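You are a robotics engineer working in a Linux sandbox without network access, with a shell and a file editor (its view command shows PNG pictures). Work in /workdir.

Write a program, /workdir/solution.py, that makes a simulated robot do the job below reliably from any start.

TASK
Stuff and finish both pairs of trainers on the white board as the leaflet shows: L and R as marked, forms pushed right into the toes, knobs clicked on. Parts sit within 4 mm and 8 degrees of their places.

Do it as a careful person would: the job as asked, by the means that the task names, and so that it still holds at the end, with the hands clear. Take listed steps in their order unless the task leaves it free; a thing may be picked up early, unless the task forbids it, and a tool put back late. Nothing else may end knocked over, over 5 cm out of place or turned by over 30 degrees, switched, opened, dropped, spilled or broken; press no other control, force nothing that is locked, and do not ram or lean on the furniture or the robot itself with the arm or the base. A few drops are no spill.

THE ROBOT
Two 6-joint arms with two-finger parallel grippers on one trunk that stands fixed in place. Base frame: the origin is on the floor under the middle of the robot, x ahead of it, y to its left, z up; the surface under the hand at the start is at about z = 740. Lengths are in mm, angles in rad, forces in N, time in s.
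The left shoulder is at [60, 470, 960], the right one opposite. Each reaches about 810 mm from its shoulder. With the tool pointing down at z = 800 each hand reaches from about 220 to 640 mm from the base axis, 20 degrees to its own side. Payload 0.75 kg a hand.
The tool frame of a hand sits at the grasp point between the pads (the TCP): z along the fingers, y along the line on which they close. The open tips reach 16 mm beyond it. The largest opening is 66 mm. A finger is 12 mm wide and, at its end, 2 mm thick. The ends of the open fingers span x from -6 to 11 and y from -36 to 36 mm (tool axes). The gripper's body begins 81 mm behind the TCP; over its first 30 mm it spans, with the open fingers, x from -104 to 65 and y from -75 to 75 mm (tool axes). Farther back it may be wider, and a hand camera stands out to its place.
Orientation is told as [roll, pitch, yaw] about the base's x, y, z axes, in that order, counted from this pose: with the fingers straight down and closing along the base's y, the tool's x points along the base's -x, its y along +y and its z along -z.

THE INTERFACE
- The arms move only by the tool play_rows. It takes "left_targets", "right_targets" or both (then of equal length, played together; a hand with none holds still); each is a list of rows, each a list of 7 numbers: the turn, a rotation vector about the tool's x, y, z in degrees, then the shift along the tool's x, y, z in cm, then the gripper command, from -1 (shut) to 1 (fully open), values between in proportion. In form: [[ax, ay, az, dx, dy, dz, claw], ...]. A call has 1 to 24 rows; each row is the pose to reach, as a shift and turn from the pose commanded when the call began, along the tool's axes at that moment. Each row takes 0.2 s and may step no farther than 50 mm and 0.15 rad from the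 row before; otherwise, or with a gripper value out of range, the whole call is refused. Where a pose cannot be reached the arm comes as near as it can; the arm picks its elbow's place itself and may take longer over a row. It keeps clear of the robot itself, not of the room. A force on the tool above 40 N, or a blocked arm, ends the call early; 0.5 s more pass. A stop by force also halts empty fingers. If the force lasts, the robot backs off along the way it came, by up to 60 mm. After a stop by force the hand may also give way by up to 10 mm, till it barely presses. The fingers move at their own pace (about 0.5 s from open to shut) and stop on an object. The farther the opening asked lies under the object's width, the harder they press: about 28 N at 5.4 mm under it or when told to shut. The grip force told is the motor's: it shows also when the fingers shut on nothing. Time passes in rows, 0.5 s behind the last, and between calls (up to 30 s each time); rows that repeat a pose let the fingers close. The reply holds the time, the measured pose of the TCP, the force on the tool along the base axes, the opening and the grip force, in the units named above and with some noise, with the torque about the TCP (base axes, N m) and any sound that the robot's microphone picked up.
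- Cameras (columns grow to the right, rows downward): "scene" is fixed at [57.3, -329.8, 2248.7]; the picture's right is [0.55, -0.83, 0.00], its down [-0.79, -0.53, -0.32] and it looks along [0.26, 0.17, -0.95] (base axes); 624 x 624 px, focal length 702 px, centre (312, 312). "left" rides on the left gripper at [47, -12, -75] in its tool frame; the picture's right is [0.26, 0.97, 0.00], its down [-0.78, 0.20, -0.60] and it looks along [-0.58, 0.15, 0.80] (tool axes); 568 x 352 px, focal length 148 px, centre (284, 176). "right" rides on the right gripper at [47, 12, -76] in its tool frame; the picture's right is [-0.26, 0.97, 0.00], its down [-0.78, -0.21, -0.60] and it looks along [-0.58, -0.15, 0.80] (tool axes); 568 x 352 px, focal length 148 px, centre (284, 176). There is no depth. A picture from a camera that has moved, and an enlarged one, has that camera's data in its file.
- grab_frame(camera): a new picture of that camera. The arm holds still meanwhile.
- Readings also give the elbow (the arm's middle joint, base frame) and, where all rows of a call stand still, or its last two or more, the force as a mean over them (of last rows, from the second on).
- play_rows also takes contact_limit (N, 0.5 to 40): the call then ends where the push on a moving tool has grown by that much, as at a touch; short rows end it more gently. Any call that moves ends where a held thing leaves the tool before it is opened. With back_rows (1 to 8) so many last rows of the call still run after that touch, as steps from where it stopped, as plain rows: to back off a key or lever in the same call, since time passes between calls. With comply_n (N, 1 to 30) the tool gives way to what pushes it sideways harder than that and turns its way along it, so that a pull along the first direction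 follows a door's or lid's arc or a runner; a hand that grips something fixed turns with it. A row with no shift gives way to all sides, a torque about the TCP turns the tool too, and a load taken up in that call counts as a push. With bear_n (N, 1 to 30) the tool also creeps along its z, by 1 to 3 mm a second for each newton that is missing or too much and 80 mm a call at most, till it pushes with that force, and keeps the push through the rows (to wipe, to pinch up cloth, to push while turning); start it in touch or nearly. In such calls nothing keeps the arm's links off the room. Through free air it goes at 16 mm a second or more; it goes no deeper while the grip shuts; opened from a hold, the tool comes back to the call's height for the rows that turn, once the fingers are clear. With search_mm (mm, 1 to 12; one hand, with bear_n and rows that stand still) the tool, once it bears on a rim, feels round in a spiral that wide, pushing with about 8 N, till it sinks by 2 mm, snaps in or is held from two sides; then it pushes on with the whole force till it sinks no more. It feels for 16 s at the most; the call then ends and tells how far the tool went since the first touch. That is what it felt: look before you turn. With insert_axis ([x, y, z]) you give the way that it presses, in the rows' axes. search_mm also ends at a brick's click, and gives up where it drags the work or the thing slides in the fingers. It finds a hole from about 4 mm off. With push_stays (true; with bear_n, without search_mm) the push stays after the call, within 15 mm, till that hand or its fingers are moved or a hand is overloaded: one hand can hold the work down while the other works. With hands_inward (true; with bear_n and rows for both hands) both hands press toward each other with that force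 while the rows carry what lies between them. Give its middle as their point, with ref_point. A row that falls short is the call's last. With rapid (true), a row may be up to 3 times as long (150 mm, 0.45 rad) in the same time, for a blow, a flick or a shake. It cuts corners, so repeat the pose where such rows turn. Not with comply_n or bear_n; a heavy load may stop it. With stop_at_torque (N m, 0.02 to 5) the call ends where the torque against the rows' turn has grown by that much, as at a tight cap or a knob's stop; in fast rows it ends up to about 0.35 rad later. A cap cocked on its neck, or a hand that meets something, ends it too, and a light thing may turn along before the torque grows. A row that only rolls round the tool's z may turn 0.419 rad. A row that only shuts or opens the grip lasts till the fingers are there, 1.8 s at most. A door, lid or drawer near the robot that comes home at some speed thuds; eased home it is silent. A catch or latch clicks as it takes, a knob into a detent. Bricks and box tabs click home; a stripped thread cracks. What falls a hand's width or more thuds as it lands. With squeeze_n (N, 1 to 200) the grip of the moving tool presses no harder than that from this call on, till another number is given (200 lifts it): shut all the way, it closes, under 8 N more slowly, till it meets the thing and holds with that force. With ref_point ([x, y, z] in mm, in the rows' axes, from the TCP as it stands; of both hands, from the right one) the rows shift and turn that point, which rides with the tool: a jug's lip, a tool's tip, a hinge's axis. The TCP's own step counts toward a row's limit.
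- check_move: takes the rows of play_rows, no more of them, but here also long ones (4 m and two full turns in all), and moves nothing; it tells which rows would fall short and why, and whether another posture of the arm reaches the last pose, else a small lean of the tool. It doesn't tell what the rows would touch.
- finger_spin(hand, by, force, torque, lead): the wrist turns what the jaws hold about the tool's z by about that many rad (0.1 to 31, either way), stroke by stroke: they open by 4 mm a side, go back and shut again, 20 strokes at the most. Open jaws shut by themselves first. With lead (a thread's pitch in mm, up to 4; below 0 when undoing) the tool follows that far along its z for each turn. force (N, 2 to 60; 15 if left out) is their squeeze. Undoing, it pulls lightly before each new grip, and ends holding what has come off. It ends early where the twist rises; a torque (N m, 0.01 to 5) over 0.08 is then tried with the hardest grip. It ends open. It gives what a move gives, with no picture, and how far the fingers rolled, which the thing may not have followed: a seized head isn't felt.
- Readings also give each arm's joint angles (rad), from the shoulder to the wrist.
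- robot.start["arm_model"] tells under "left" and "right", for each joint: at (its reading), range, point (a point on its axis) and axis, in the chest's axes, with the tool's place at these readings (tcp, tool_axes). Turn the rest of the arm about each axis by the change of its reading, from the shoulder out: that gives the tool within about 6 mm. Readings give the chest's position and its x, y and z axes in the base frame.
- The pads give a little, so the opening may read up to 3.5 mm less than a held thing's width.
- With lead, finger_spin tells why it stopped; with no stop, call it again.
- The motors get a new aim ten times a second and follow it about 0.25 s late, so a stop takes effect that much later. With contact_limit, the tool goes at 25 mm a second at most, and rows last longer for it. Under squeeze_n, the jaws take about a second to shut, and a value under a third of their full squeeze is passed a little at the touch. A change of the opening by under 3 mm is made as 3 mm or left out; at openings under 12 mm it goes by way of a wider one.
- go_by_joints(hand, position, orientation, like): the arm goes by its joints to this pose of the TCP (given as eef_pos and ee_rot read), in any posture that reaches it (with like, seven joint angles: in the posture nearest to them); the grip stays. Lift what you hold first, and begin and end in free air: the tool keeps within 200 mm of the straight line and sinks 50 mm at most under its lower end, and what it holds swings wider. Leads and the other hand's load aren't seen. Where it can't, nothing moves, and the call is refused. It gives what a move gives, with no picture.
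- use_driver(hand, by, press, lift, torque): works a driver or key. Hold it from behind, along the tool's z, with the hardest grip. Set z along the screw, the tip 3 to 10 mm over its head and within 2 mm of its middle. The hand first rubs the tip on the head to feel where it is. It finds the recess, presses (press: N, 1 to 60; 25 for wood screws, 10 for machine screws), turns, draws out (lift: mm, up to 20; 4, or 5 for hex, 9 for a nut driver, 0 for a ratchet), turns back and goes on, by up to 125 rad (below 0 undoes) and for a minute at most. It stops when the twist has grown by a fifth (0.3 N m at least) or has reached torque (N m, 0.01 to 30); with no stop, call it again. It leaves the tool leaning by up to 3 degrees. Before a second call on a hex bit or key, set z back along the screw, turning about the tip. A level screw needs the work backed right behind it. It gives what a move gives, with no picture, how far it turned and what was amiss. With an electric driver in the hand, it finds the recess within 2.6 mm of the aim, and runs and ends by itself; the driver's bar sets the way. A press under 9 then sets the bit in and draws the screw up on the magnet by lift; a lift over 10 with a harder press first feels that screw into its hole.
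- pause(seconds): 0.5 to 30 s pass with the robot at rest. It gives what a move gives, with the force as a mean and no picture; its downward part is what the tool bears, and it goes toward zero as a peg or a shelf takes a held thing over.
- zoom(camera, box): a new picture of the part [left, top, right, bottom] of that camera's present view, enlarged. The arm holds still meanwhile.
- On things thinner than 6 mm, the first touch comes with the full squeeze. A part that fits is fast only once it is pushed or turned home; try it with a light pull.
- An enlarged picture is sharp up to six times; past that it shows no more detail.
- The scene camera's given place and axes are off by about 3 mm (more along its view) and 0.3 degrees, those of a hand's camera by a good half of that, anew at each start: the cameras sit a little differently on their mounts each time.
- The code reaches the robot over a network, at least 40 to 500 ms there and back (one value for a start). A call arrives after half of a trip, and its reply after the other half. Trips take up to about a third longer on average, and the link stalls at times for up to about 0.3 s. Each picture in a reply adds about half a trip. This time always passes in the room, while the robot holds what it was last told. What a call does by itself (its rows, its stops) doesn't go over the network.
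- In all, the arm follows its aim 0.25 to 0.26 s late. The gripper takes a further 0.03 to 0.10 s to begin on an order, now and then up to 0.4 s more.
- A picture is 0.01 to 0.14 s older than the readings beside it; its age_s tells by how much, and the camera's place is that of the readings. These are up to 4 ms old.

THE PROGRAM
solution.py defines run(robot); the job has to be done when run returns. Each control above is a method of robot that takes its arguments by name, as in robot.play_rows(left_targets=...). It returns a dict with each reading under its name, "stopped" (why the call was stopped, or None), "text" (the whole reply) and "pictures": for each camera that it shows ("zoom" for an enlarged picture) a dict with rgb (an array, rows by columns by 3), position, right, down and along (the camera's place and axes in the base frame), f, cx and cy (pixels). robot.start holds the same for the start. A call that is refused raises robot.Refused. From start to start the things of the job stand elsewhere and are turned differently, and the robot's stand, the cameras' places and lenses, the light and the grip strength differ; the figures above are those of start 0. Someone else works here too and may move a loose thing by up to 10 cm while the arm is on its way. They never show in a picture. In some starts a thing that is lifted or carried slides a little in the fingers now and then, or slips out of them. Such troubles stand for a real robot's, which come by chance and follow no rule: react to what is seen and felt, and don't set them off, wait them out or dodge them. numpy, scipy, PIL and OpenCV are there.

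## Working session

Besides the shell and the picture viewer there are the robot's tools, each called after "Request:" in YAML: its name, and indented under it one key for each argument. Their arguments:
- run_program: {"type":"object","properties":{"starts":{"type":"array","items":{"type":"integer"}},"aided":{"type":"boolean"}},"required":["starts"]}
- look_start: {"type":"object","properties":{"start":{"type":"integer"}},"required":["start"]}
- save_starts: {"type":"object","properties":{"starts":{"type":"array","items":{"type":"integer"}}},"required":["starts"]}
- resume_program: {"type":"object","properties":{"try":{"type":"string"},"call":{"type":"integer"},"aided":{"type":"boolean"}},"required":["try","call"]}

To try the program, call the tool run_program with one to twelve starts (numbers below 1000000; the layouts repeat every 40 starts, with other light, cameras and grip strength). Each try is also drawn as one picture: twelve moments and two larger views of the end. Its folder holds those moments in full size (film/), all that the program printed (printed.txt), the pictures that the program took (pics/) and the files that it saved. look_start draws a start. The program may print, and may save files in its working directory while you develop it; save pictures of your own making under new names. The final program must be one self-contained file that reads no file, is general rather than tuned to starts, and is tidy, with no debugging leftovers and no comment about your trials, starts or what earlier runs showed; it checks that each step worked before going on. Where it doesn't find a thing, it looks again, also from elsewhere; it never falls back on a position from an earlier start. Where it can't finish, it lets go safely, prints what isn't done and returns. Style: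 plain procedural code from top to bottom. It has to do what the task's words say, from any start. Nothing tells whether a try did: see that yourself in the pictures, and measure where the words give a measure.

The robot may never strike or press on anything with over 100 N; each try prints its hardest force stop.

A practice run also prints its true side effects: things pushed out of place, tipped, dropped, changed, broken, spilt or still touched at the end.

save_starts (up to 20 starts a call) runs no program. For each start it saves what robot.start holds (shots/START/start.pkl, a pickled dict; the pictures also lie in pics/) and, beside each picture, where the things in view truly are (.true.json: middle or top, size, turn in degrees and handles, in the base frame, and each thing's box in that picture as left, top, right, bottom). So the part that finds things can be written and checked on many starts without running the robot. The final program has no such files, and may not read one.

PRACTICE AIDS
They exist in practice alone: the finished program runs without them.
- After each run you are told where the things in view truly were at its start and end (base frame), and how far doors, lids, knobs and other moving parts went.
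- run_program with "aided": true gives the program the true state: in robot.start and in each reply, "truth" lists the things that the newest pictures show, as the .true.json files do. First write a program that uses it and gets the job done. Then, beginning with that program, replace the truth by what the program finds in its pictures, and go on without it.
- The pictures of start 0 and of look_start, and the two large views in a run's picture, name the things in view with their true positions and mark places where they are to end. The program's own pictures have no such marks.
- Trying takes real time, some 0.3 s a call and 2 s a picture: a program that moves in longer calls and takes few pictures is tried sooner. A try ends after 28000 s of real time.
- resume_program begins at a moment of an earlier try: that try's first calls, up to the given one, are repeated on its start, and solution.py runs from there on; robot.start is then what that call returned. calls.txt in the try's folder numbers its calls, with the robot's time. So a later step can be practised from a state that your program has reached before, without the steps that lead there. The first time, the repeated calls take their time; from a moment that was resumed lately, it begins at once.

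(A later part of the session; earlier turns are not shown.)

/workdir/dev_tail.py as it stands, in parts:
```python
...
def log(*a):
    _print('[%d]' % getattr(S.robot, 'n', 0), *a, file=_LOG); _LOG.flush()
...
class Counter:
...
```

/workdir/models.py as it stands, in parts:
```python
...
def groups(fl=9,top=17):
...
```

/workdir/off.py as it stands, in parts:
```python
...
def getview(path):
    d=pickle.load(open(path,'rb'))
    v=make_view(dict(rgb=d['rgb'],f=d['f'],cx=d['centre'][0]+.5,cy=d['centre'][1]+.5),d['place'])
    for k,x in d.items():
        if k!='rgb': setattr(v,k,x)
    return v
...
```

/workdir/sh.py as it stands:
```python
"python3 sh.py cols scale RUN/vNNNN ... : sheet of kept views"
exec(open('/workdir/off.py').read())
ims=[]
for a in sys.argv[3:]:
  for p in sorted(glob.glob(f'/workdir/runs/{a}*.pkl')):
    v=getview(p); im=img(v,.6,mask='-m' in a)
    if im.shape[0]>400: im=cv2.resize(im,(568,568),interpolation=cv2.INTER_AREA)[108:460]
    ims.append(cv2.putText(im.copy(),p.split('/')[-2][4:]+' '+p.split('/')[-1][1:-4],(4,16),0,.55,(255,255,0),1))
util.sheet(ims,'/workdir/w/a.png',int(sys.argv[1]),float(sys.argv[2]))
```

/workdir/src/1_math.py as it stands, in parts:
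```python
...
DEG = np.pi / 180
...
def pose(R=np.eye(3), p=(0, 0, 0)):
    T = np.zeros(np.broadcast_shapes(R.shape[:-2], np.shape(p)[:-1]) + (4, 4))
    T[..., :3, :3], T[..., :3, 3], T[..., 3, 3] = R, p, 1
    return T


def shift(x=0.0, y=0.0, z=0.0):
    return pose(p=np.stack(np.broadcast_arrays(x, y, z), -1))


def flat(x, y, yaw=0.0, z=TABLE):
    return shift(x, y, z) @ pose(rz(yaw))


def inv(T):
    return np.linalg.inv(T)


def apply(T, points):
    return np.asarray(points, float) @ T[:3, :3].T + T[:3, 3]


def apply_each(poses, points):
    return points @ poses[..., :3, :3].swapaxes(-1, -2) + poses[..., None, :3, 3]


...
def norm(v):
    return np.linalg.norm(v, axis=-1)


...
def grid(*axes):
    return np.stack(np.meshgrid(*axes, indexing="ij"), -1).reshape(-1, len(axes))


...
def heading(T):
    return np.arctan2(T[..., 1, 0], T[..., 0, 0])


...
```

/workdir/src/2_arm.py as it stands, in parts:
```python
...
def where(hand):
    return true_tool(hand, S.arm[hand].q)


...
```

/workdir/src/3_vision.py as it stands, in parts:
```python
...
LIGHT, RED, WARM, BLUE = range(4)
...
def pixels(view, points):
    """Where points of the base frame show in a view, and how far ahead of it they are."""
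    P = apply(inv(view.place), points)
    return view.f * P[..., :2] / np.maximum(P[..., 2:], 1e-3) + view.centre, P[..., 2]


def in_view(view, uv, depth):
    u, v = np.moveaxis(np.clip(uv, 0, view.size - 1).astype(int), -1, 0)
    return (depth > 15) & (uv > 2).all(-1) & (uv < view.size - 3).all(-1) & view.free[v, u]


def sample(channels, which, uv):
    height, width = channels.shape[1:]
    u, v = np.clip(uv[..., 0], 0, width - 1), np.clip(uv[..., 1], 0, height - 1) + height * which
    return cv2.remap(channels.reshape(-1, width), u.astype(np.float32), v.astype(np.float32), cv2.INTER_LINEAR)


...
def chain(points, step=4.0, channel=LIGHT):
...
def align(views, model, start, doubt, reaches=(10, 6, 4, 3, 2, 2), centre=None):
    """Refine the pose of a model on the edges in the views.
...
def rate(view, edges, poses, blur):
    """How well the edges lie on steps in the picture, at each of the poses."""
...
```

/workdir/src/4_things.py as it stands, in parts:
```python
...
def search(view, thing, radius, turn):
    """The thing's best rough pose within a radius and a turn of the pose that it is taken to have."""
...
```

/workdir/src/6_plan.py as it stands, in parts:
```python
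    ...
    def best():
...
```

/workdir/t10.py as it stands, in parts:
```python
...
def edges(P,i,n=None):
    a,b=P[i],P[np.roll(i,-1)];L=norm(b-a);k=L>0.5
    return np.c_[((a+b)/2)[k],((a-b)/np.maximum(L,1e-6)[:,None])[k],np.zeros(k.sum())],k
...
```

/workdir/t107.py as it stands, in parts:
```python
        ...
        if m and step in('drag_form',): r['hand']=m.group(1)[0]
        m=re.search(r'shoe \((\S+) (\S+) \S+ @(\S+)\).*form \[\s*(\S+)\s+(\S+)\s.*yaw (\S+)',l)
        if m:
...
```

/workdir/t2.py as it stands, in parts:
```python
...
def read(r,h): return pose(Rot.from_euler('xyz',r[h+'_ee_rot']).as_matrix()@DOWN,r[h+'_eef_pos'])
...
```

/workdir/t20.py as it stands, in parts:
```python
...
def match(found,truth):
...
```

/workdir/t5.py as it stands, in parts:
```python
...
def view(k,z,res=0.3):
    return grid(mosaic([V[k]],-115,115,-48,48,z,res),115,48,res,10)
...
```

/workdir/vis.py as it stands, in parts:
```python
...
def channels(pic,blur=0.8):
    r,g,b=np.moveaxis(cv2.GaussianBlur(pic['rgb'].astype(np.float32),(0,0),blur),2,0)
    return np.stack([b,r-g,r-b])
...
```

```bash
cd /workdir; cat > t115.py <<'E'
import glob,re,sys,numpy as np
np.set_printoptions(precision=2,suppress=True,linewidth=200)
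N={'black L':0,'black R':1,'orange L':2,'orange R':3}; rows=[]
for run in sys.argv[1:]:
  for f in sorted(glob.glob('runs/%s_*/log.txt'%run)):
    res={};end={};aft={};step=None;l1={b:0 for b in range(4)};l2=dict(l1);far=dict(l1)
    for l in open(f):
        m=re.search(r'STEP (\d+) (\w+) \((\d)',l)
        if m: bay=int(m[3]); step=m[2]; n=int(m[1])
        m=re.search(r'RESULT seen (\S+) shoe \((\S+) (\S+) .*form \[\s*(\S+)\s+(\S+)\s',l)
        if m: res[bay]=(float(m[4]),float(m[5])); far[bay]=abs(float(m[3]))>200
        m=re.search(r'AFTER shoe .*form \[\s*(\S+)\s+(\S+)\s',l)
        if m and step=='click_knob': aft[bay]=(float(m[1]),float(m[2]))
        if 'let go' in l and step=='seat_shoe' and n>5: (l1 if n<26 else l2)[bay]+=1
        m=re.search(r'END (\w+ \w) shoe .*form \[\s*(\S+)\s+(\S+)\s',l)
        if m: end[N[m[1]]]=(float(m[2]),float(m[3]))
    for b in end:
        if b in res and b in aft: o=1 if b%2==0 else -1; rows.append((*(np.array([res[b],aft[b],end[b]])*[1,o]).ravel(),l1[b],l2[b],far[b]))
R=np.array(rows); print(len(R))
for n,d in (('push->knob',R[:,2:4]-R[:,:2]),('knob->end',R[:,4:6]-R[:,2:4])): print(n,d.mean(0),d.std(0))
print('far',R[:,8].sum(),(R[:,2:4]-R[:,:2])[R[:,8]>0].mean(0))
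for lo,hi in((40,44.5),(44.5,45.5),(45.5,46.5),(46.5,50)):
    s=(R[:,0]>lo)&(R[:,0]<=hi); print(lo,hi,s.sum(),'push',R[s,:2].mean(0),R[s,:2].std(0),'end',R[s,4:6].mean(0),R[s,4:6].std(0),'err',np.sort(np.hypot(R[s,4]-45.3,R[s,5]))[-4:])
E
python3 t115.py 072 075 078
```

```text
131
push->knob [-0.82 -0.23] [0.96 0.91]
knob->end [0.01 0.03] [0.6  0.73]
far 24.0 [-0.43 -0.05]
40 44.5 20 push [43.77  0.18] [0.67 1.62] end [43.61 -0.12] [0.98 1.44] err [2.64 3.55 4.31 4.96]
44.5 45.5 34 push [44.99 -0.99] [0.06 1.7 ] end [44.15 -1.17] [0.83 1.74] err [3.92 4.08 4.48 5.32]
45.5 46.5 34 push [46.02 -0.66] [0.05 1.17] end [45.27 -0.88] [0.7  1.34] err [2.79 3.   3.71 3.71]
46.5 50 43 push [47.39 -1.51] [0.65 1.15] end [46.26 -1.65] [0.89 1.36] err [3.98 3.98 4.52 4.75]
```

```bash
cd /workdir; cat > t116.py <<'E'
import glob,re,sys,numpy as np,pickle
np.set_printoptions(precision=2,suppress=True,linewidth=200)
rows=[];done=[]
for run in sys.argv[1:]:
  for f in sorted(glob.glob('runs/%s_*/log.txt'%run)):
    for l in open(f):
        m=re.search(r'STEP \d+ push_form \((\d)',l)
        if m: bay=int(m.group(1)); seen=None; prev=None; o=1 if bay%2==0 else -1; k=0
        m=re.search(r'fingers \S+ (left|right)',l)
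        if m: hand=m.group(1)
        m=re.search(r'RESULT seen ([-0-9.,]+)',l)
        if m: seen=np.array([float(x) for x in m.group(1).split(',')])*[1,o,o]
        if ' pushed ' in l and len(l.split('next')[0].split())>6:
            t=np.array([[float(x) for x in p.split(',')] for p in l.split('next')[0].split()[3:]])
            nx=[float(x) for x in l.split('next')[1].strip(' []\n').split()]
            cur=dict(S=seen,tip=t[-7:,0].max(),ty=o*t[-7:,1],nx=nx,o=o,done='True' in l,name=f.split('/')[1][:3]+'.'+f.split('/')[1][9:]+' %d'%bay,hand=hand,bay=bay,k=k)
            if prev is not None and prev['S'] is not None and seen is not None: rows.append((prev,cur))
            if cur['done']: done.append(cur)
            prev=cur; seen=None; k+=1
pickle.dump((rows,done),open('w/push2.pkl','wb'))
D=np.array([c['S'] for c in done if c['S'] is not None]); print(len(done),len(D),D.mean(0),D.std(0)); print('y',np.sort(D[:,1])[[0,1,2,3,4,5,6,7,8,-5,-4,-3,-2,-1]])
for b in range(4): d=np.array([c['S'] for c in done if c['S'] is not None and c['bay']==b]); print(b,d.mean(0),d.std(0))
for k in (1,2):
    R=[r for r in rows if min(r[1]['k'],2)==k]; print('push',k+1,len(R))
    X=np.array([[1,p['S'][1],p['S'][2],p['nx'][2],c['S'][0]-p['S'][0]] for p,c in R])
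    for j,n in ((1,'y'),(2,'yaw')):
        Y=np.array([c['S'][j] for p,c in R]); b=np.linalg.lstsq(X,Y,rcond=None)[0]; print(' ',n,'1,y1,yaw1,drift,dx',b,'res %.2f'%(Y-X@b).std(),'raw %.2f %.2f'%(Y.mean(),Y.std()))
    Y=np.array([c['S'][0] for p,c in R]); print('  x',np.mean([p['S'][0] for p,c in R]),'->',Y.mean(),Y.std(),Y.min(),Y.max())
for p,c in rows:
    if c['k']>=2: print(c['name'],c['hand'][0],p['S'],'tip',p['tip'],p['nx'],'->',c['S'],'tip',c['tip'])
E
python3 t116.py 078 079 080
```

```text
144 142 [45.74  0.06  0.9 ] [1.04 1.1  1.9 ]
y [-3.  -2.9 -2.3 -1.9 -1.9 -1.9 -1.9 -1.9 -1.8  1.9  1.9  2.   2.3  2.6]
0 [45.98  0.09  0.81] [0.92 1.06 1.58]
1 [45.69  0.28  1.31] [1.11 1.07 1.6 ]
2 [45.69  0.29  1.91] [1.03 0.96 1.77]
3 [45.59 -0.42 -0.4 ] [1.03 1.13 1.83]
push 2 139
  y 1,y1,yaw1,drift,dx [ 0.65  0.62  0.07  0.19 -0.21] res 0.82 raw 0.19 1.27
  yaw 1,y1,yaw1,drift,dx [-0.36 -0.11  0.77 -0.4   0.19] res 1.02 raw 0.87 1.90
  x 40.505035971223016 -> 45.158992805755396 1.5553487637590035 41.2 48.0
push 3 35
  y 1,y1,yaw1,drift,dx [ 0.22  0.1   0.21 -0.18 -0.17] res 0.81 raw -0.05 1.30
  yaw 1,y1,yaw1,drift,dx [-0.07  1.82  0.3   0.8   0.04] res 0.82 raw -0.05 2.06
  x 42.877142857142864 -> 45.24571428571429 1.3749478654309264 42.2 48.1
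078.201 2 r [43.1  2.3  1.4] tip -9.4 [-9.9, -7.3, -3.5] -> [46.3  0.3  2.6] tip -7.9
078.203 3 r [42.4 -1.8 -0.5] tip -11.6 [-12.1, -9.0, 3.1] -> [46.  -0.7 -1.6] tip -10.0
078.204 2 r [43.2  2.7  2.3] tip -10.1 [-10.6, -8.1, -3.8] -> [47.   0.7 -0.6] tip -8.8
078.207 2 l [43.5 -1.  -1.4] tip -10.5 [-11.0, -8.7, 1.0] -> [47.1 -0.2 -1.1] tip -9.2
078.207 3 r [42.  -1.9 -5.3] tip -11.7 [-12.2, -9.0, 0.6] -> [45.1 -2.9 -4.9] tip -11.2
078.211 1 l [42.3  2.2  0.5] tip -12.4 [-12.9, -9.5, -3.8] -> [42.2  2.4  1. ] tip -12.3
078.211 1 l [42.2  2.4  1. ] tip -12.3 [-12.8, -8.8, -4.0] -> [45.5  0.1  1.9] tip -9.2
078.212 0 l [44.  -1.2 -2.3] tip -10.5 [-11.0, -8.3, 1.0] -> [46.4 -1.9 -1.9] tip -9.8
078.213 0 l [43.5  2.  -0.6] tip -11.7 [-12.2, -9.5, -4.0] -> [45.3  1.   1.4] tip -10.3
078.213 3 r [42.3 -0.3 -1.4] tip -11.2 [-11.7, -8.6, -0.2] -> [44.7 -0.1 -1.4] tip -8.8
078.219 3 r [42.4 -1.  -1.6] tip -11.6 [-12.1, -9.1, 1.0] -> [44.4 -1.7 -2. ] tip -11.2
079.242 3 r [43.   2.6  1.5] tip -11.5 [-12.0, -9.4, -4.0] -> [45.2  0.4  2.2] tip -9.3
079.244 2 r [43.8  2.3 -0.1] tip -10.3 [-10.8, -8.6, -4.0] -> [44.2  1.8  1.5] tip -9.7
079.246 3 r [41.8  2.6 -2.1] tip -12.5 [-13.0, -9.6, -4.0] -> [44.2  0.4  0.8] tip -10.3
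079.249 1 r [43.7 -0.2 -0.4] tip -12.0 [-12.5, -8.6, 0.1] -> [46.   0.1 -0.7] tip -9.7
079.249 2 r [43.2  1.4  1.7] tip -11.3 [-11.8, -9.3, -1.7] -> [43.5  1.7  1.9] tip -12.3
079.249 2 r [43.5  1.7  1.9] tip -12.3 [-12.8, -8.6, -2.1] -> [45.7  0.2  2.2] tip -10.2
079.253 3 r [41.5 -3.5 -4.9] tip -12.7 [-13.2, -9.5, 3.8] -> [43.5 -3.2 -5.1] tip -10.8
079.253 3 r [43.5 -3.2 -5.1] tip -10.8 [-11.3, -8.8, 3.1] -> [48.1 -0.7 -4.6] tip -9.3
079.256 3 r [41.4  1.1  0. ] tip -11.6 [-12.1, -8.5, -2.0] -> [43.9  0.   1.6] tip -10.6
079.256 3 r [43.9  0.   1.6] tip -10.6 [-11.1, -7.8, 0.9] -> [46.5 -0.3  1.5] tip -9.8
079.257 1 l [42.3  2.3  1.9] tip -10.9 [-11.4, -8.3, -3.2] -> [46.5  0.   2.6] tip -8.3
080.20 2 r [43.8 -0.3  0. ] tip -11.8 [-12.3, -9.7, 0.6] -> [45.5 -0.5 -0.6] tip -10.6
080.20 3 r [42.8  2.  -0.7] tip -12.3 [-12.8, -10.0, -4.0] -> [43.5  1.8 -0.7] tip -12.4
080.20 3 r [43.5  1.8 -0.7] tip -12.4 [-12.9, -9.3, -3.9] -> [45.3  1.   1.1] tip -11.5
080.25 2 l [43.7 -0.6  0.1] tip -10.5 [-11.0, -8.2, 1.2] -> [45.2 -1.7 -0. ] tip -9.0
080.26 0 l [43.9  0.4 -0.2] tip -10.6 [-11.1, -8.4, -0.9] -> [46.1  0.8 -1.1] tip -9.5
080.27 2 l [42.2  2.6  1.6] tip -12.0 [-12.5, -9.4, -4.0] -> [43.4  1.6  2.1] tip -11.1
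080.27 2 l [43.4  1.6  2.1] tip -11.1 [-11.6, -8.7, -1.7] -> [45.9  0.3  2. ] tip -9.8
080.28 3 r [42.7 -1.4 -3.2] tip -10.2 [-10.7, -7.9, 0.9] -> [46.5 -1.9 -2.8] tip -7.9
080.298 0 l [42.3 -1.  -0.4] tip -12.9 [-13.4, -9.5, 1.8] -> [43.  -0.6 -0. ] tip -11.9
080.298 0 l [43.  -0.6 -0. ] tip -11.9 [-12.4, -8.8, 1.2] -> [45.8 -1.7 -0.8] tip -10.1
080.298 2 r [42.3 -2.3  0.5] tip -8.8 [-9.3, -6.2, 4.6] -> [47.7  0.1  1.5] tip -7.1
080.298 3 r [41.2  1.9 -0.8] tip -11.8 [-12.3, -8.6, -4.0] -> [43.4  0.8  0.4] tip -8.9
080.298 3 r [43.4  0.8  0.4] tip -8.9 [-9.4, -7.0, -1.3] -> [45.   1.  -0.1] tip -7.9
```

```bash
cd /workdir; sed -n '/STEP 14 /,/STEP 15 /p' runs/080_start298/log.txt | grep "RESULT\|pushed\|sight" | cut -c1-150; grep -c "RESULT seen False" runs/0{78,79,80}_start*/log.txt | grep -v ":0" | tr '\n' ' '; grep -h "RESULT seen" runs/0{78,79,80}_start*/log.txt | wc -l
```

```text
[655]   sight black R shoe True 79/97 (-17.7 312.8 -0.0 @-88.8) moved [0.9 0.3] 
[658]   sight black R shoe True 70/77 (-17.9 313.0 -0.0 @-88.6) moved [-0.1  0.2] 
[669]   sight black R shoe True 68/97 (-18.3 312.3 -0.0 @-88.2) moved [-0.4 -0.6] 
[673]   sight black R shoe True 59/114 (-18.1 311.5 -0.0 @-88.4) moved [ 0.2 -0.8] 
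[674]   RESULT seen False 
[676]   sight black R shoe True 70/123 (-18.0 311.4 -0.0 @-88.4) moved [ 0.1 -0.1] 
[677]   RESULT seen False 
[677]   pushed False -45.5,-1,42 -32.2,-0,26 -23.6,1,24 -19.5,-0,25 -18.1,0,28 -15.5,-3,31 -11.9,0,37 -15.0,-0,41 -14.0,-0,36 -24.2,2,24 -20.1,0,25 -1
[680]   sight black R shoe True 76/101 (-18.1 312.4 -0.0 @-88.2) moved [-0.1  1. ] 
[683]   sight black R shoe True 60/77 (-18.3 312.4 -0.0 @-88.2) moved [-0.2  0. ] 
[694]   sight black R shoe True 74/91 (-18.9 312.5 -0.0 @-87.9) moved [-0.5  0.1] 
[698]   sight black R shoe True 95/114 (-18.5 313.1 0.3 @-87.7) moved [0.4 0.5] 
[699]   RESULT seen False 
[701]   sight black R shoe True 69/124 (-18.3 311.8 -0.0 @-87.8) moved [ 0.1 -1.3] 
[702]   RESULT seen False 
[702]   pushed True -45.9,-1,41 -32.7,0,26 -22.2,1,24 -17.8,-2,29 -14.4,1,34 -12.4,0,38 -9.6,-2,39 -11.6,-0,42 -9.9,-1,41 -22.1,1,24 -17.7,-1,29 -14.3
runs/078_start200/log.txt:1 runs/078_start204/log.txt:2 runs/078_start213/log.txt:2 runs/078_start214/log.txt:2 runs/079_start246/log.txt:1 runs/079_start253/log.txt:4 runs/079_start258/log.txt:3 runs/080_start22/log.txt:4 runs/080_start298/log.txt:4 343
```

```bash
cd /workdir; for r in 078_start204 078_start213 078_start214 079_start258 080_start22 080_start298; do grep "RESULT seen False" runs/$r/log.txt | awk -v r=$r '{gsub(/[\[\]]/,"",$1); printf "%s/v%04d_arch ", r, $1}'; done > /tmp/l; cat /tmp/l; python3 sh.py 3 0.7 078_start214/v$(grep "RESULT seen False" runs/078_start214/log.txt | head -1 | awk '{gsub(/[\[\]]/,"",$1); printf "%04d", $1}')_arch $(cat /tmp/l | tr ' ' '\n' | grep "258\|start22\|298")
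```

```text
078_start204/v0648_arch 078_start204/v0651_arch 078_start213/v0264_arch 078_start213/v0502_arch 078_start214/v0488_arch 078_start214/v0491_arch 079_start258/v0505_arch 079_start258/v0530_arch 079_start258/v0533_arch 080_start22/v0407_arch 080_start22/v0439_arch 080_start22/v0457_arch 080_start22/v0460_arch 080_start298/v0674_arch 080_start298/v0677_arch 080_start298/v0699_arch 080_start298/v0702_arch 
```

View /workdir/w/a.png

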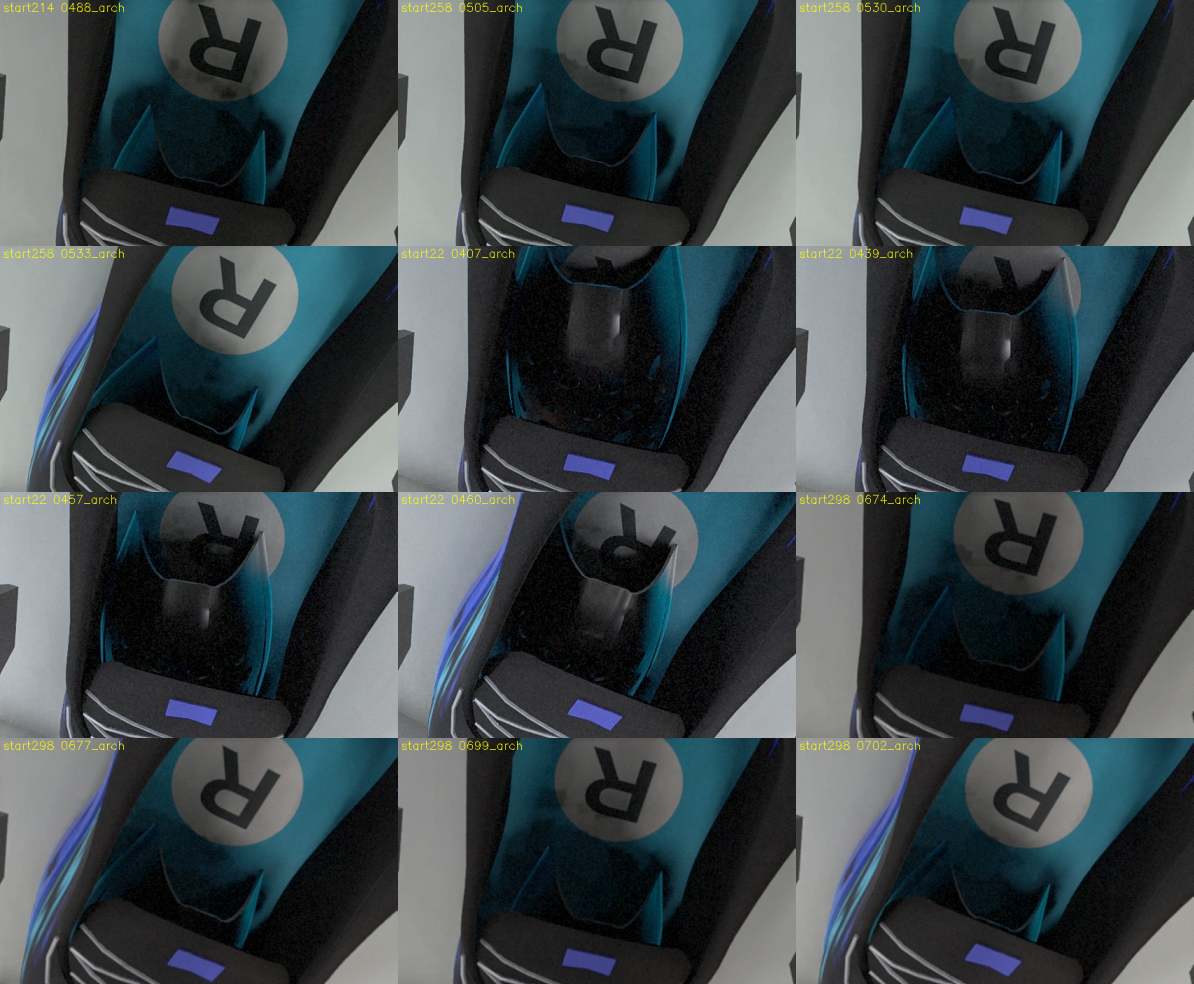

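```bash
cd /workdir; sed -n '/STEP 13 /,/STEP 15 /p' runs/080_start22/log.txt | grep "RESULT\|pushed\|dragged" | cut -c1-260; grep -n "^def chain" -A14 src/3_vision.py; grep -n "^def find_edges" -A28 src/3_vision.py
```

```text
[393]   dragged -59.0,2,51 -30.1,-12,46 -59.3,2,51 -31.4,-8,48 -58.7,3,51 -41.6,-2,52 -59.0,3,51 -40.3,-3,51 -58.5,2,51 -39.2,-4,51 -59.0,3,51 -32.9,-11,52 -59.2,2,51 -39.7,-4,51 -58.6,4,46 -57.2,5,45 -49.6,4,43 -45.3,4,43 -38.3,3,43 -33.1,3,43 COLLAR 
[407]   RESULT seen False 
[410]   RESULT seen 20.9,-1.5,1.7 
[410]   pushed False -43.3,3,45 -32.3,9,41 -30.7,19,41 next [-18.  -10.8  -3.9]
[424]   pushed False  next [-18.  -10.8  -3.9]
[439]   RESULT seen False 
[442]   RESULT seen 30.0,2.1,1.3 
[442]   pushed False -43.0,3,45 -33.4,9,40 -33.0,18,40 next [-18.  -10.1   3.3]
[457]   RESULT seen False 
[460]   RESULT seen False 
[460]   pushed False -44.9,3,44 -31.7,8,38 -30.1,19,38 next [-18.   -8.8   2. ]
[475]   pushed False  next [-18.   -8.8   2. ]
[497]   RESULT seen 45.0,1.6,2.9 
[497]   pushed True -43.2,0,41 -31.8,0,26 -21.8,1,24 -19.8,-0,26 -18.8,-0,27 -13.5,1,34 -9.1,-2,40 -11.6,-1,42 -10.2,-1,41 -22.1,1,24 -20.0,-1,26 -19.0,-0,27 -13.7,1,34 -9.3,-2,40 -11.8,-1,42 -10.4,-2,41 next [-10.1  -8.1   1.3]
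124:def chain(points, step=4.0, channel=LIGHT):
125-    rows = []
126-    points = np.asarray(points, float)
127-    for a, b in zip(points, points[1:]):
128-        length = norm(b - a)
129-        n = max(1, round(length / step))
130-        rows += [np.r_[a + (b - a) * (i + 0.5) / n, (b - a) / length, channel] for i in range(n)]
131-    return np.array(rows)
132-
133-
134-def polygon(xy, z, step=4.0, sign=1, channel=LIGHT):
135-    """A level polygon whose channel is lower inside (sign 1) or higher inside (sign -1)."""
136-    P = np.c_[xy, np.full(len(xy), z)]
137-    if sign * np.cross(P, np.roll(P, -1, 0))[:, 2].sum() < 0:
138-        P = P[::-1]
163:def find_edges(view, edges, reach):
164-    """For each model edge, the nearest strong step in the picture along its normal."""
165-    uv, n, visible = project_edges(view, edges)
166-    s = np.arange(-reach - 1, reach + 1.01, 0.5)
167-    profile = sample(view.channels, edges[:, 6:], uv[:, None] + s[:, None] * n[:, None])
168-    g, s = profile[:, 2:] - profile[:, :-2], s[1:-1]
169-    i, j = np.clip(np.argmax(g * np.exp(-0.5 * (s / reach) ** 2), 1), 1, len(s) - 2), np.arange(len(edges))
170-    a, b, c = g[j, i - 1], g[j, i], g[j, i + 1]
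171-    offset = s[i] + 0.5 * np.clip(0.5 * (a - c) / np.minimum(a - 2 * b + c, -1e-6), -1, 1)
172-    weight = np.clip(b / 10, 0, 1) * (b > 1.8) * (b >= a) * (b >= c) * visible
173-    return uv + offset[:, None] * n, n, weight, visible
174-
175-
176-def align(views, model, start, doubt, reaches=(10, 6, 4, 3, 2, 2), centre=None):
177-    """Refine the pose of a model on the edges in the views.
178-
179-    model(view, pose) gives edges in the thing's frame; doubt is how far the start may be off
180-    (three turns about centre, three shifts). Gives the pose, the number of edges that were met,
181-    their share of those in view, and the information matrix.
182-    """
183-    centre = start[:3, 3] if centre is None else centre
184-    d, prior = np.zeros(6), np.diag(np.asarray(doubt, float) ** -2)
185-    for reach in reaches:
186-        T = nudge(d, centre) @ start
187-        shapes = [model(view, T) for view in views]
188-        hits = [find_edges(view, moved(T, edges), reach) for view, edges in zip(views, shapes)]
189-        scale = 0.25 * reach
190-        for _ in range(3):
191-            T = nudge(d, centre) @ start
```

```bash
cd /workdir; python3 - <<'E'
import glob,re,collections,numpy as np
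c=collections.Counter(); e=collections.Counter(); odd=[]
for f in sorted(glob.glob('/workdir/runs/07[89]_*/log.txt')+glob.glob('/workdir/runs/080_*/log.txt')):
    L=open(f).read().split('\n')
    for i,l in enumerate(L):
        if ' dragged ' in l:
            t=[[float(x) for x in p.split(',')] for p in l.split('COLLAR')[0].split()[2:]]
            if len(t)<6: continue
            t=np.array(t); nxt=next((m for m in L[i:] if ' pushed ' in m),''); ok=len(nxt.split('next')[0].split())>8
            c[(int(t[-6,2]),ok)]+=1; e[(int(t[-1,2]),ok)]+=1
            if not ok or t[-1,2]>40: odd.append((f.split('/')[3],ok,' '.join(l.split('COLLAR')[0].split()[-6:])))
print(sorted(c.items())); print(sorted(e.items()))
for o in odd: print(*o)
E
```

```text
[((39, True), 1), ((40, True), 1), ((41, True), 6), ((42, True), 47), ((43, True), 68), ((44, False), 1), ((44, True), 18), ((45, False), 3), ((45, True), 1), ((46, False), 2), ((47, False), 1)]
[((31, True), 1), ((32, True), 3), ((33, True), 4), ((34, True), 17), ((35, False), 1), ((35, True), 35), ((36, True), 43), ((37, True), 30), ((38, False), 1), ((38, True), 5), ((39, True), 4), ((40, False), 2), ((42, False), 1), ((43, False), 1), ((44, False), 1)]
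079_start253 False -61.4,7,47 -59.3,8,45 -52.9,9,46 -47.7,11,45 -39.7,13,44 -36.3,13,44
079_start253 False -59.7,5,45 -58.5,7,44 -54.0,7,44 -49.8,10,43 -43.2,11,42 -36.2,11,42
079_start253 False -59.1,2,45 -57.1,4,44 -51.3,6,43 -49.4,8,41 -42.9,12,39 -38.4,12,40
079_start253 False -57.9,4,44 -56.8,5,42 -51.7,5,43 -48.2,8,40 -43.4,10,38 -38.5,11,38
079_start253 False -57.3,4,46 -57.3,3,42 -51.5,5,41 -46.0,7,40 -39.2,7,44 -34.1,9,40
079_start253 False -60.2,2,45 -56.2,3,42 -49.6,2,40 -42.8,1,37 -34.8,-1,37 -28.7,-1,35
080_start22 False -58.6,4,46 -57.2,5,45 -49.6,4,43 -45.3,4,43 -38.3,3,43 -33.1,3,43
```

```bash
cd /workdir; cat > t117.py <<'E'
exec(open('/workdir/off.py').read())
import re
def models(k):
    half = np.array([(17.2, 0), (16.3, 3), (13.6, 13), (11.3, 21), (9.1, 26), (6.5, 28.4)])
    arch = chain(np.c_[np.full(12, -49.7), np.r_[half, half[::-1] * [-1, 1]]], 2.0)
    side = np.array([(-49.7, 17.7, 0), (-40, 20.9, 0), (-32, 23.2, 0)])
    skirts = np.vstack([chain(side * [1, -1, 1], 1.3), chain(side[::-1], 1.3)])
    flip=[1, 1, 1, -1, -1, -1, 1]
    A=np.vstack([arch, skirts]); B=np.vstack([arch[arch[:, 2] < 24] * flip, skirts])
    C=np.vstack([arch*flip, skirts*flip])
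    D=np.vstack([arch*flip, skirts])
    E=np.vstack([arch*flip, arch*[1,1.04,1.03,1,1,1,1]])
    return [A,B,C,D,E]
def fin(view,shoe,edges):
    poses= shoe.pose @ shift(*grid(np.arange(20, 54), np.arange(-8, 9), [19]).T)
    T = poses[rate(view, edges, poses, 2).argmax()]
    fit = align([view], lambda *_: edges, T, [1e-4, 1e-4, 0.08, 3, 3, 0.01], (9, 7, 5, 4, 4), apply(T, [-50, 0, 0]))
    F=inv(shoe.pose)@fit.pose
    return rate(view, edges, fit.pose[None], 2)[0],fit.met,fit.shown,F[0,3],F[1,3],heading(F)/DEG
if __name__=='__main__':
  for a in sys.argv[1:]:
    v=getview(f'runs/{a}.pkl'); v.channels[LIGHT] = 60 * np.log(cv2.GaussianBlur(v.rgb[..., 1:].sum(2), (0, 0), 1.2) + 10)
    n=int(a.split('/v')[1][:4]); l=[l for l in open('runs/'+a.split('/')[0]+'/log.txt') if l.startswith('[%d]'%n) and 'RESULT' in l][0]
    print(a[4:-5],l.split('form')[-1].strip() if 'form' in l else '',' | '.join('%.0f %d/%d %.1f %.1f %.1f'%fin(v,v.thing,e) for e in models(0)))
E
python3 t117.py $(cat /tmp/l | tr ' ' '\n' | grep -v start22)
```

```text
start204/v0648 [39.1 -0.9 35. ] yaw 2 tilt 0 7 30/66 47.9 1.9 1.2 | 9 27/54 36.0 -2.6 0.4 | 8 44/66 41.6 -4.7 -2.5 | 10 30/66 49.4 1.5 -0.3 | 8 24/76 38.4 -1.3 1.4
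start204/v0651 [39.1 -0.9 35. ] yaw 2 tilt 0 14 33/66 39.2 0.2 2.6 | 15 24/54 41.2 -0.4 1.8 | 13 32/66 47.6 -7.4 -3.7 | 13 27/66 47.9 -0.4 2.9 | 10 33/76 38.4 -3.8 -1.2
start213/v0264 [42.1  1.8 35. ] yaw -1 tilt 0 12 35/66 44.0 1.9 -0.7 | 6 28/54 51.1 4.6 0.5 | 8 26/66 49.7 -0.8 -0.0 | 7 29/66 49.8 4.2 0.5 | 4 35/76 41.7 -0.7 -3.3
start213/v0502 [48.1  2.  35. ] yaw -5 tilt 0 11 34/66 47.9 2.8 -4.1 | 4 22/54 51.7 1.0 -4.7 | 7 26/66 49.0 1.1 -4.0 | 6 44/66 48.9 1.3 -6.1 | 2 25/76 49.0 5.5 -0.0
start214/v0488 [45.   3.5 35. ] yaw 2 tilt 0 6 26/66 37.7 5.0 0.2 | 11 19/54 53.9 -0.3 -1.3 | 14 35/66 41.9 3.1 1.0 | 10 31/66 49.1 0.4 -2.4 | 8 42/76 44.2 4.4 2.7
start214/v0491 [45.   3.5 35. ] yaw 2 tilt 0 8 23/66 52.2 1.2 0.4 | 14 22/54 49.1 0.8 -1.5 | 14 38/66 42.0 3.5 1.6 | 15 34/66 48.3 2.3 0.5 | 9 41/76 44.4 3.8 2.2
start258/v0505  9 29/66 38.7 -7.2 -2.1 | 12 27/54 54.1 -2.7 2.3 | 12 41/66 37.9 -2.9 -1.3 | 11 24/66 48.9 -5.0 -1.0 | 9 49/76 38.0 -0.8 0.9
start258/v0530  6 27/66 52.9 -2.2 -1.1 | 12 25/54 37.5 4.5 1.0 | 11 34/66 42.0 1.8 -0.9 | 11 24/66 37.9 4.0 0.5 | 9 34/76 42.2 1.3 -1.3
start258/v0533  10 21/66 38.2 2.9 -1.6 | 14 14/54 47.1 -1.9 -4.1 | 13 42/66 47.3 3.7 0.0 | 14 24/66 47.4 -1.0 -2.6 | 10 46/76 42.1 5.1 2.5
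start298/v0674  7 24/66 36.4 4.0 -0.1 | 13 28/54 35.9 6.1 3.5 | 13 38/66 37.8 2.6 0.1 | 10 34/66 50.2 0.4 0.6 | 6 48/76 40.2 3.7 1.9
start298/v0677  9 27/66 45.4 1.1 -0.7 | 13 26/54 45.4 -0.6 -3.8 | 11 36/66 39.7 2.2 0.3 | 11 23/66 43.8 2.5 0.7 | 10 46/76 40.0 3.5 1.6
start298/v0699  7 26/66 42.5 4.1 -0.5 | 13 27/54 42.7 5.7 2.4 | 15 34/66 43.1 3.5 0.7 | 11 32/66 49.8 2.3 0.1 | 6 35/76 44.5 5.1 2.8
start298/v0702  10 25/66 41.6 5.9 1.1 | 14 20/54 49.4 2.9 -0.6 | 11 37/66 47.2 6.4 2.0 | 11 26/66 47.3 5.2 2.6 | 9 42/76 45.1 8.1 4.9
```

```bash
cd /workdir; grep -n "^def sample" -A10 src/3_vision.py; cat > t118.py <<'E'
exec(open('/workdir/off.py').read())
import re,os,time
def load():
    out=[]
    for f in sorted(glob.glob('runs/07[89]_*/log.txt')+glob.glob('runs/080_*/log.txt')):
        d=f[:-8]
        for l in open(f):
            m=re.match(r'\[(\d+)\]\s+RESULT seen (\S+)',l)
            if not m: continue
            t=re.search(r'form \[\s*(\S+)\s+(\S+)\s.*yaw (\S+)',l)
            out.append(dict(p='%s/v%04d_arch.pkl'%(d,int(m[1])),old=None if m[2]=='False' else np.array([float(x) for x in m[2].split(',')]),true=t and np.array([float(x) for x in t.groups()])))
    return out
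half = np.array([(17.2, 0), (16.3, 3), (13.6, 13), (11.3, 21), (9.1, 26), (6.5, 28.4)])
ARCH = chain(np.c_[np.full(12, -49.7), np.r_[half, half[::-1] * [-1, 1]]], 2.0)
side = np.array([(-49.7, 17.7, 0), (-40, 20.9, 0), (-32, 23.2, 0)])
SK = np.vstack([chain(side * [1, -1, 1], 1.3), chain(side[::-1], 1.3)])
def responses(view,L,edges,poses,b):
    uv, depth = pixels(view, apply_each(poses, edges[:, :3]))
    t = pixels(view, apply_each(poses, edges[:, :3] + 0.2 * edges[:, 3:6]))[0] - uv
    n = np.stack([-t[..., 1], t[..., 0]], -1) * b / (norm(t)[..., None] + 1e-9)
    z=np.zeros(len(edges),int)
    a,c,m=sample(L,z,uv+n),sample(L,z,uv-n),sample(L,z,uv)
    return a-c,m-np.maximum(a,c),in_view(view,uv,depth)
def poses_of(shoe,g):
    x,y,yaw=g.T
    return shoe.pose@flat(x-49.7,y,yaw*DEG,19)@shift(49.7)
def est(view,shoe,P):
    L=60*np.log(cv2.GaussianBlur(view.rgb[...,1:].sum(2),(0,0),P['blur'])+10)[None]
    def score(g):
        T=poses_of(shoe,g); s,r,v=responses(view,L,ARCH,T,P['b']); s2,r2,v2=responses(view,L,SK,T,P['b'])
        return (np.minimum(np.maximum(abs(s)*P['ws'],r*P['wr']),P['cap'])*v).mean(1)+P['k']*(np.minimum(abs(s2),P['cap'])*v2).mean(1)
    g=grid(np.arange(30,53,.7),np.arange(-10,10.1,.7),(-4,0,4)); sc=score(g); best=g[sc.argmax()]; med=np.median(sc)
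    g=best+grid(np.arange(-1,1.1,.25),np.arange(-1,1.1,.25),np.arange(-4,4.1,.7)); sc=score(g); best=g[sc.argmax()]
    F=inv(shoe.pose)@poses_of(shoe,best[None])[0]
    return np.r_[F[0,3],F[1,3],heading(F)/DEG,sc.max(),med]
if __name__=='__main__':
    D=[d for d in load() if d['true'] is not None or d['old'] is None]
    for d in D: d['v']=getview(d['p'])
    for P in eval(sys.argv[1]):
        t0=time.time(); R=np.array([est(d['v'],d['v'].thing,P) for d in D])
        k=[i for i,d in enumerate(D) if d['true'] is not None]; E=R[k,:3]-np.array([D[i]['true'] for i in k]); bad=(abs(E[:,:2]).max(1)>2.5)
        print(P,len(k),'bad',bad.sum(),'mean',E[~bad].mean(0),'sd',E[~bad].std(0),'%.2fs'%((time.time()-t0)/len(D)),flush=True)
        if len(sys.argv)>2:
            for i,d in enumerate(D):
                if d['old'] is None or (i in k and bad[k.index(i)]): print('  ',d['p'][9:-9],R[i],d['old'],d['true'])
    k=[d for d in D if d['true'] is not None and d['old'] is not None]; E=np.array([d['old']-d['true'] for d in k]); print('old',len(k),E.mean(0),E.std(0),(abs(E[:,:2]).max(1)>2.5).sum())
E
python3 t118.py "[dict(blur=1,b=2.5,ws=1,wr=2,cap=15,k=1)]" v
```

```text
34:def sample(channels, which, uv):
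35-    height, width = channels.shape[1:]
36-    u, v = np.clip(uv[..., 0], 0, width - 1), np.clip(uv[..., 1], 0, height - 1) + height * which
37-    return cv2.remap(channels.reshape(-1, width), u.astype(np.float32), v.astype(np.float32), cv2.INTER_LINEAR)
38-
39-
40-def from_above(view, frame, half, grain):
41-    """The view laid flat on the plane of a frame: colours, where they are valid, and each cell's place."""
42-    x, y = np.meshgrid(np.arange(half[0], -half[0] - 1e-6, -grain), np.arange(half[1], -half[1] - 1e-6, -grain),
43-                       indexing="ij")
44-    points = apply(frame, np.stack([x, y, 0 * x], -1))
{'blur': 1, 'b': 2.5, 'ws': 1, 'wr': 2, 'cap': 15, 'k': 1} 112 bad 4 mean [-0.31 -0.35 -0.14] sd [0.71 1.15 1.19] 0.06s
   start200/v0324 [40.3  -2.98 -0.5  29.52 13.29] None [39.8 -3.4 -1. ]
   start200/v0577 [40.5  -3.63 -0.5  27.27 11.27] [41.1 -1.7  1.8] [41.  -0.3  2. ]
   start204/v0648 [38.13 -0.91  1.6  30.   12.63] None [39.1 -0.9  2. ]
   start204/v0651 [38.35 -2.38  0.2  30.   14.33] None [39.1 -0.9  2. ]
   start208/v0253 [45.64 -1.24 -1.2  29.72  7.38] [47.   0.6  0.7] [47.   1.3  1. ]
   start213/v0264 [43.09  1.11 -1.2  29.64 12.07] None [42.1  1.8 -1. ]
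   start213/v0502 [48.65  2.6  -5.2  28.57  9.2 ] None [48.1  2.  -5. ]
   start214/v0488 [45.42  3.72  2.1  29.72 15.78] None [45.   3.5  2. ]
   start214/v0491 [44.46  6.5   5.6  28.78 14.27] None [45.   3.5  2. ]
   start219/v0579 [45.27  2.04  4.2  29.32  9.29] [45.2  0.9  2.4] [46.  -0.5  2. ]
   start246/v0401 [39.27 -0.98  2.1  29.75 15.4 ] None None
   start253/v0261 [39.76  2.37 -2.4  29.22 11.31] None None
   start253/v0791 [39.31  0.7   5.6  30.   11.02] None None
   start253/v0838 [43.01  1.68  3.5  29.87  9.54] None None
   start253/v0863 [44.32  0.3   4.9  29.81  9.5 ] None None
   start258/v0505 [38.58  0.04  1.6  30.   16.59] None None
   start258/v0530 [42.79  2.68  0.9  29.38 14.86] None None
   start258/v0533 [43.55  2.17 -0.5  29.54 13.88] None None
   start22/v0407 [ 49.64 -14.66  -5.9   23.46  17.42] None None
   start22/v0439 [49.59  8.98  0.9  23.72 16.94] None None
   start22/v0457 [50.1   6.37 -0.5  23.95 16.74] None None
   start22/v0460 [31.95  1.51  7.7  24.07 17.69] None None
   start298/v0674 [41.22  3.72  2.1  29.37 15.03] None None
   start298/v0677 [41.22  4.47  2.1  29.16 14.56] None None
   start298/v0699 [45.85  2.96  0.7  28.85 14.76] None None
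   start298/v0702 [45.54  5.73  2.8  29.26 14.03] None None
old 105 [0.15 0.06 0.16] [0.56 0.65 0.7 ] 0
```

```bash
cd /workdir; python3 - <<'E'
s=open('t118.py').read()
s=s.replace("(np.minimum(np.maximum(abs(s)*P['ws'],r*P['wr']),P['cap'])*v).mean(1)+P['k']*(np.minimum(abs(s2),P['cap'])*v2).mean(1)","(np.log1p(np.maximum(abs(s)*P['ws'],r*P['wr'])/P['cap'])*v).mean(1)+P['k']*(np.log1p(abs(s2)/P['cap'])*v2).mean(1)")
open('t118.py','w').write(s)
E
python3 t118.py "[dict(blur=bl,b=b,ws=1,wr=wr,cap=cap,k=1) for bl,b in((1,1.5),(1,2.5),(1.4,2)) for wr in (0,2.5) for cap in (5,20)]"
```

```text
{'blur': 1, 'b': 1.5, 'ws': 1, 'wr': 0, 'cap': 5, 'k': 1} 112 bad 4 mean [-0.47 -0.58 -0.49] sd [0.67 1.07 1.05] 0.06s
{'blur': 1, 'b': 1.5, 'ws': 1, 'wr': 0, 'cap': 20, 'k': 1} 112 bad 8 mean [-0.46 -0.57 -0.46] sd [0.63 1.13 1.09] 0.06s
{'blur': 1, 'b': 1.5, 'ws': 1, 'wr': 2.5, 'cap': 5, 'k': 1} 112 bad 5 mean [-0.46 -0.6  -0.49] sd [0.65 1.07 1.06] 0.06s
{'blur': 1, 'b': 1.5, 'ws': 1, 'wr': 2.5, 'cap': 20, 'k': 1} 112 bad 8 mean [-0.45 -0.62 -0.5 ] sd [0.62 1.1  1.06] 0.06s
{'blur': 1, 'b': 2.5, 'ws': 1, 'wr': 0, 'cap': 5, 'k': 1} 112 bad 3 mean [-0.38 -0.58 -0.39] sd [0.64 1.12 1.05] 0.05s
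{'blur': 1, 'b': 2.5, 'ws': 1, 'wr': 0, 'cap': 20, 'k': 1} 112 bad 4 mean [-0.41 -0.6  -0.38] sd [0.64 1.17 1.11] 0.06s
{'blur': 1, 'b': 2.5, 'ws': 1, 'wr': 2.5, 'cap': 5, 'k': 1} 112 bad 1 mean [-0.4  -0.53 -0.33] sd [0.59 1.17 1.1 ] 0.05s
{'blur': 1, 'b': 2.5, 'ws': 1, 'wr': 2.5, 'cap': 20, 'k': 1} 112 bad 2 mean [-0.41 -0.57 -0.38] sd [0.6  1.18 1.08] 0.06s
{'blur': 1.4, 'b': 2, 'ws': 1, 'wr': 0, 'cap': 5, 'k': 1} 112 bad 3 mean [-0.39 -0.56 -0.36] sd [0.66 1.23 1.21] 0.05s
{'blur': 1.4, 'b': 2, 'ws': 1, 'wr': 0, 'cap': 20, 'k': 1} 112 bad 4 mean [-0.4  -0.62 -0.43] sd [0.65 1.2  1.14] 0.06s
{'blur': 1.4, 'b': 2, 'ws': 1, 'wr': 2.5, 'cap': 5, 'k': 1} 112 bad 2 mean [-0.38 -0.54 -0.33] sd [0.64 1.2  1.17] 0.06s
{'blur': 1.4, 'b': 2, 'ws': 1, 'wr': 2.5, 'cap': 20, 'k': 1} 112 bad 5 mean [-0.41 -0.63 -0.42] sd [0.62 1.2  1.18] 0.06s
old 105 [0.15 0.06 0.16] [0.56 0.65 0.7 ] 0
```

```bash
cd /workdir; cat > t119.py <<'E'
exec(open('/workdir/t118.py').read().split("if __name__")[0])
def steps_at(view, edges, poses, blur):
    if blur not in view.blurred:
        view.blurred[blur] = np.stack([cv2.GaussianBlur(c, (0, 0), blur) for c in view.channels])
    uv, depth = pixels(view, apply_each(poses, edges[:, :3]))
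    t = pixels(view, apply_each(poses, edges[:, :3] + 0.2 * edges[:, 3:6]))[0] - uv
    n = np.stack([-t[..., 1], t[..., 0]], -1) * blur / (norm(t)[..., None] + 1e-9)
    step = sample(view.blurred[blur], edges[:, 6], uv + n) - sample(view.blurred[blur], edges[:, 6], uv - n)
    return step * in_view(view, uv, depth)
ED=np.vstack([ARCH,SK])
def est(view,shoe,P):
    view.blurred={}
    view.channels[LIGHT] = 60 * np.log(cv2.GaussianBlur(view.rgb[..., 1:].sum(2), (0, 0), P['blur']) + 10)
    poses=poses_of(shoe,grid(np.arange(30,53,.7),np.arange(-10,10.1,.7),(-4,0,4)))
    st=steps_at(view,ED,poses,P['b']); sc=np.log1p(abs(st)/P['cap']).mean(1); k=sc.argmax(); T=poses[k]
    edges=ED.copy(); edges[:,3:6]*=np.where(st[k]<0,-1,1)[:,None]
    fit = align([view], lambda *_: edges, T, [1e-4, 1e-4, 0.08, 3, 3, 0.01], P['r'], apply(T, [-50, 0, 0]))
    F=inv(shoe.pose)@fit.pose
    return np.r_[F[0,3],F[1,3],heading(F)/DEG,fit.share,sc.max(),sc.max()/np.median(sc)]
exec("if __name__"+open('/workdir/t118.py').read().split("if __name__")[1])
E
python3 t119.py "[dict(blur=bl,b=b,cap=cap,r=r) for bl,b in((.8,1.5),(1.2,2)) for cap in (3,10) for r in ((5,4,4),(9,7,5,4,4))]"
```

```text
{'blur': 0.8, 'b': 1.5, 'cap': 3, 'r': (5, 4, 4)} 112 bad 11 mean [-0.35 -0.61 -0.51] sd [0.59 1.39 1.5 ] 0.05s
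{'blur': 0.8, 'b': 1.5, 'cap': 3, 'r': (9, 7, 5, 4, 4)} 112 bad 13 mean [-0.33 -0.62 -0.56] sd [0.59 1.4  1.52] 0.05s
{'blur': 0.8, 'b': 1.5, 'cap': 10, 'r': (5, 4, 4)} 112 bad 10 mean [-0.35 -0.61 -0.52] sd [0.59 1.42 1.54] 0.05s
{'blur': 0.8, 'b': 1.5, 'cap': 10, 'r': (9, 7, 5, 4, 4)} 112 bad 12 mean [-0.33 -0.66 -0.58] sd [0.6  1.4  1.54] 0.04s
{'blur': 1.2, 'b': 2, 'cap': 3, 'r': (5, 4, 4)} 112 bad 15 mean [-0.31 -0.79 -0.66] sd [0.59 1.34 1.41] 0.04s
{'blur': 1.2, 'b': 2, 'cap': 3, 'r': (9, 7, 5, 4, 4)} 112 bad 20 mean [-0.3  -0.78 -0.7 ] sd [0.59 1.35 1.46] 0.05s
{'blur': 1.2, 'b': 2, 'cap': 10, 'r': (5, 4, 4)} 112 bad 15 mean [-0.33 -0.75 -0.61] sd [0.59 1.37 1.47] 0.05s
{'blur': 1.2, 'b': 2, 'cap': 10, 'r': (9, 7, 5, 4, 4)} 112 bad 19 mean [-0.31 -0.7  -0.62] sd [0.59 1.43 1.55] 0.05s
old 105 [0.15 0.06 0.16] [0.56 0.65 0.7 ] 0
```

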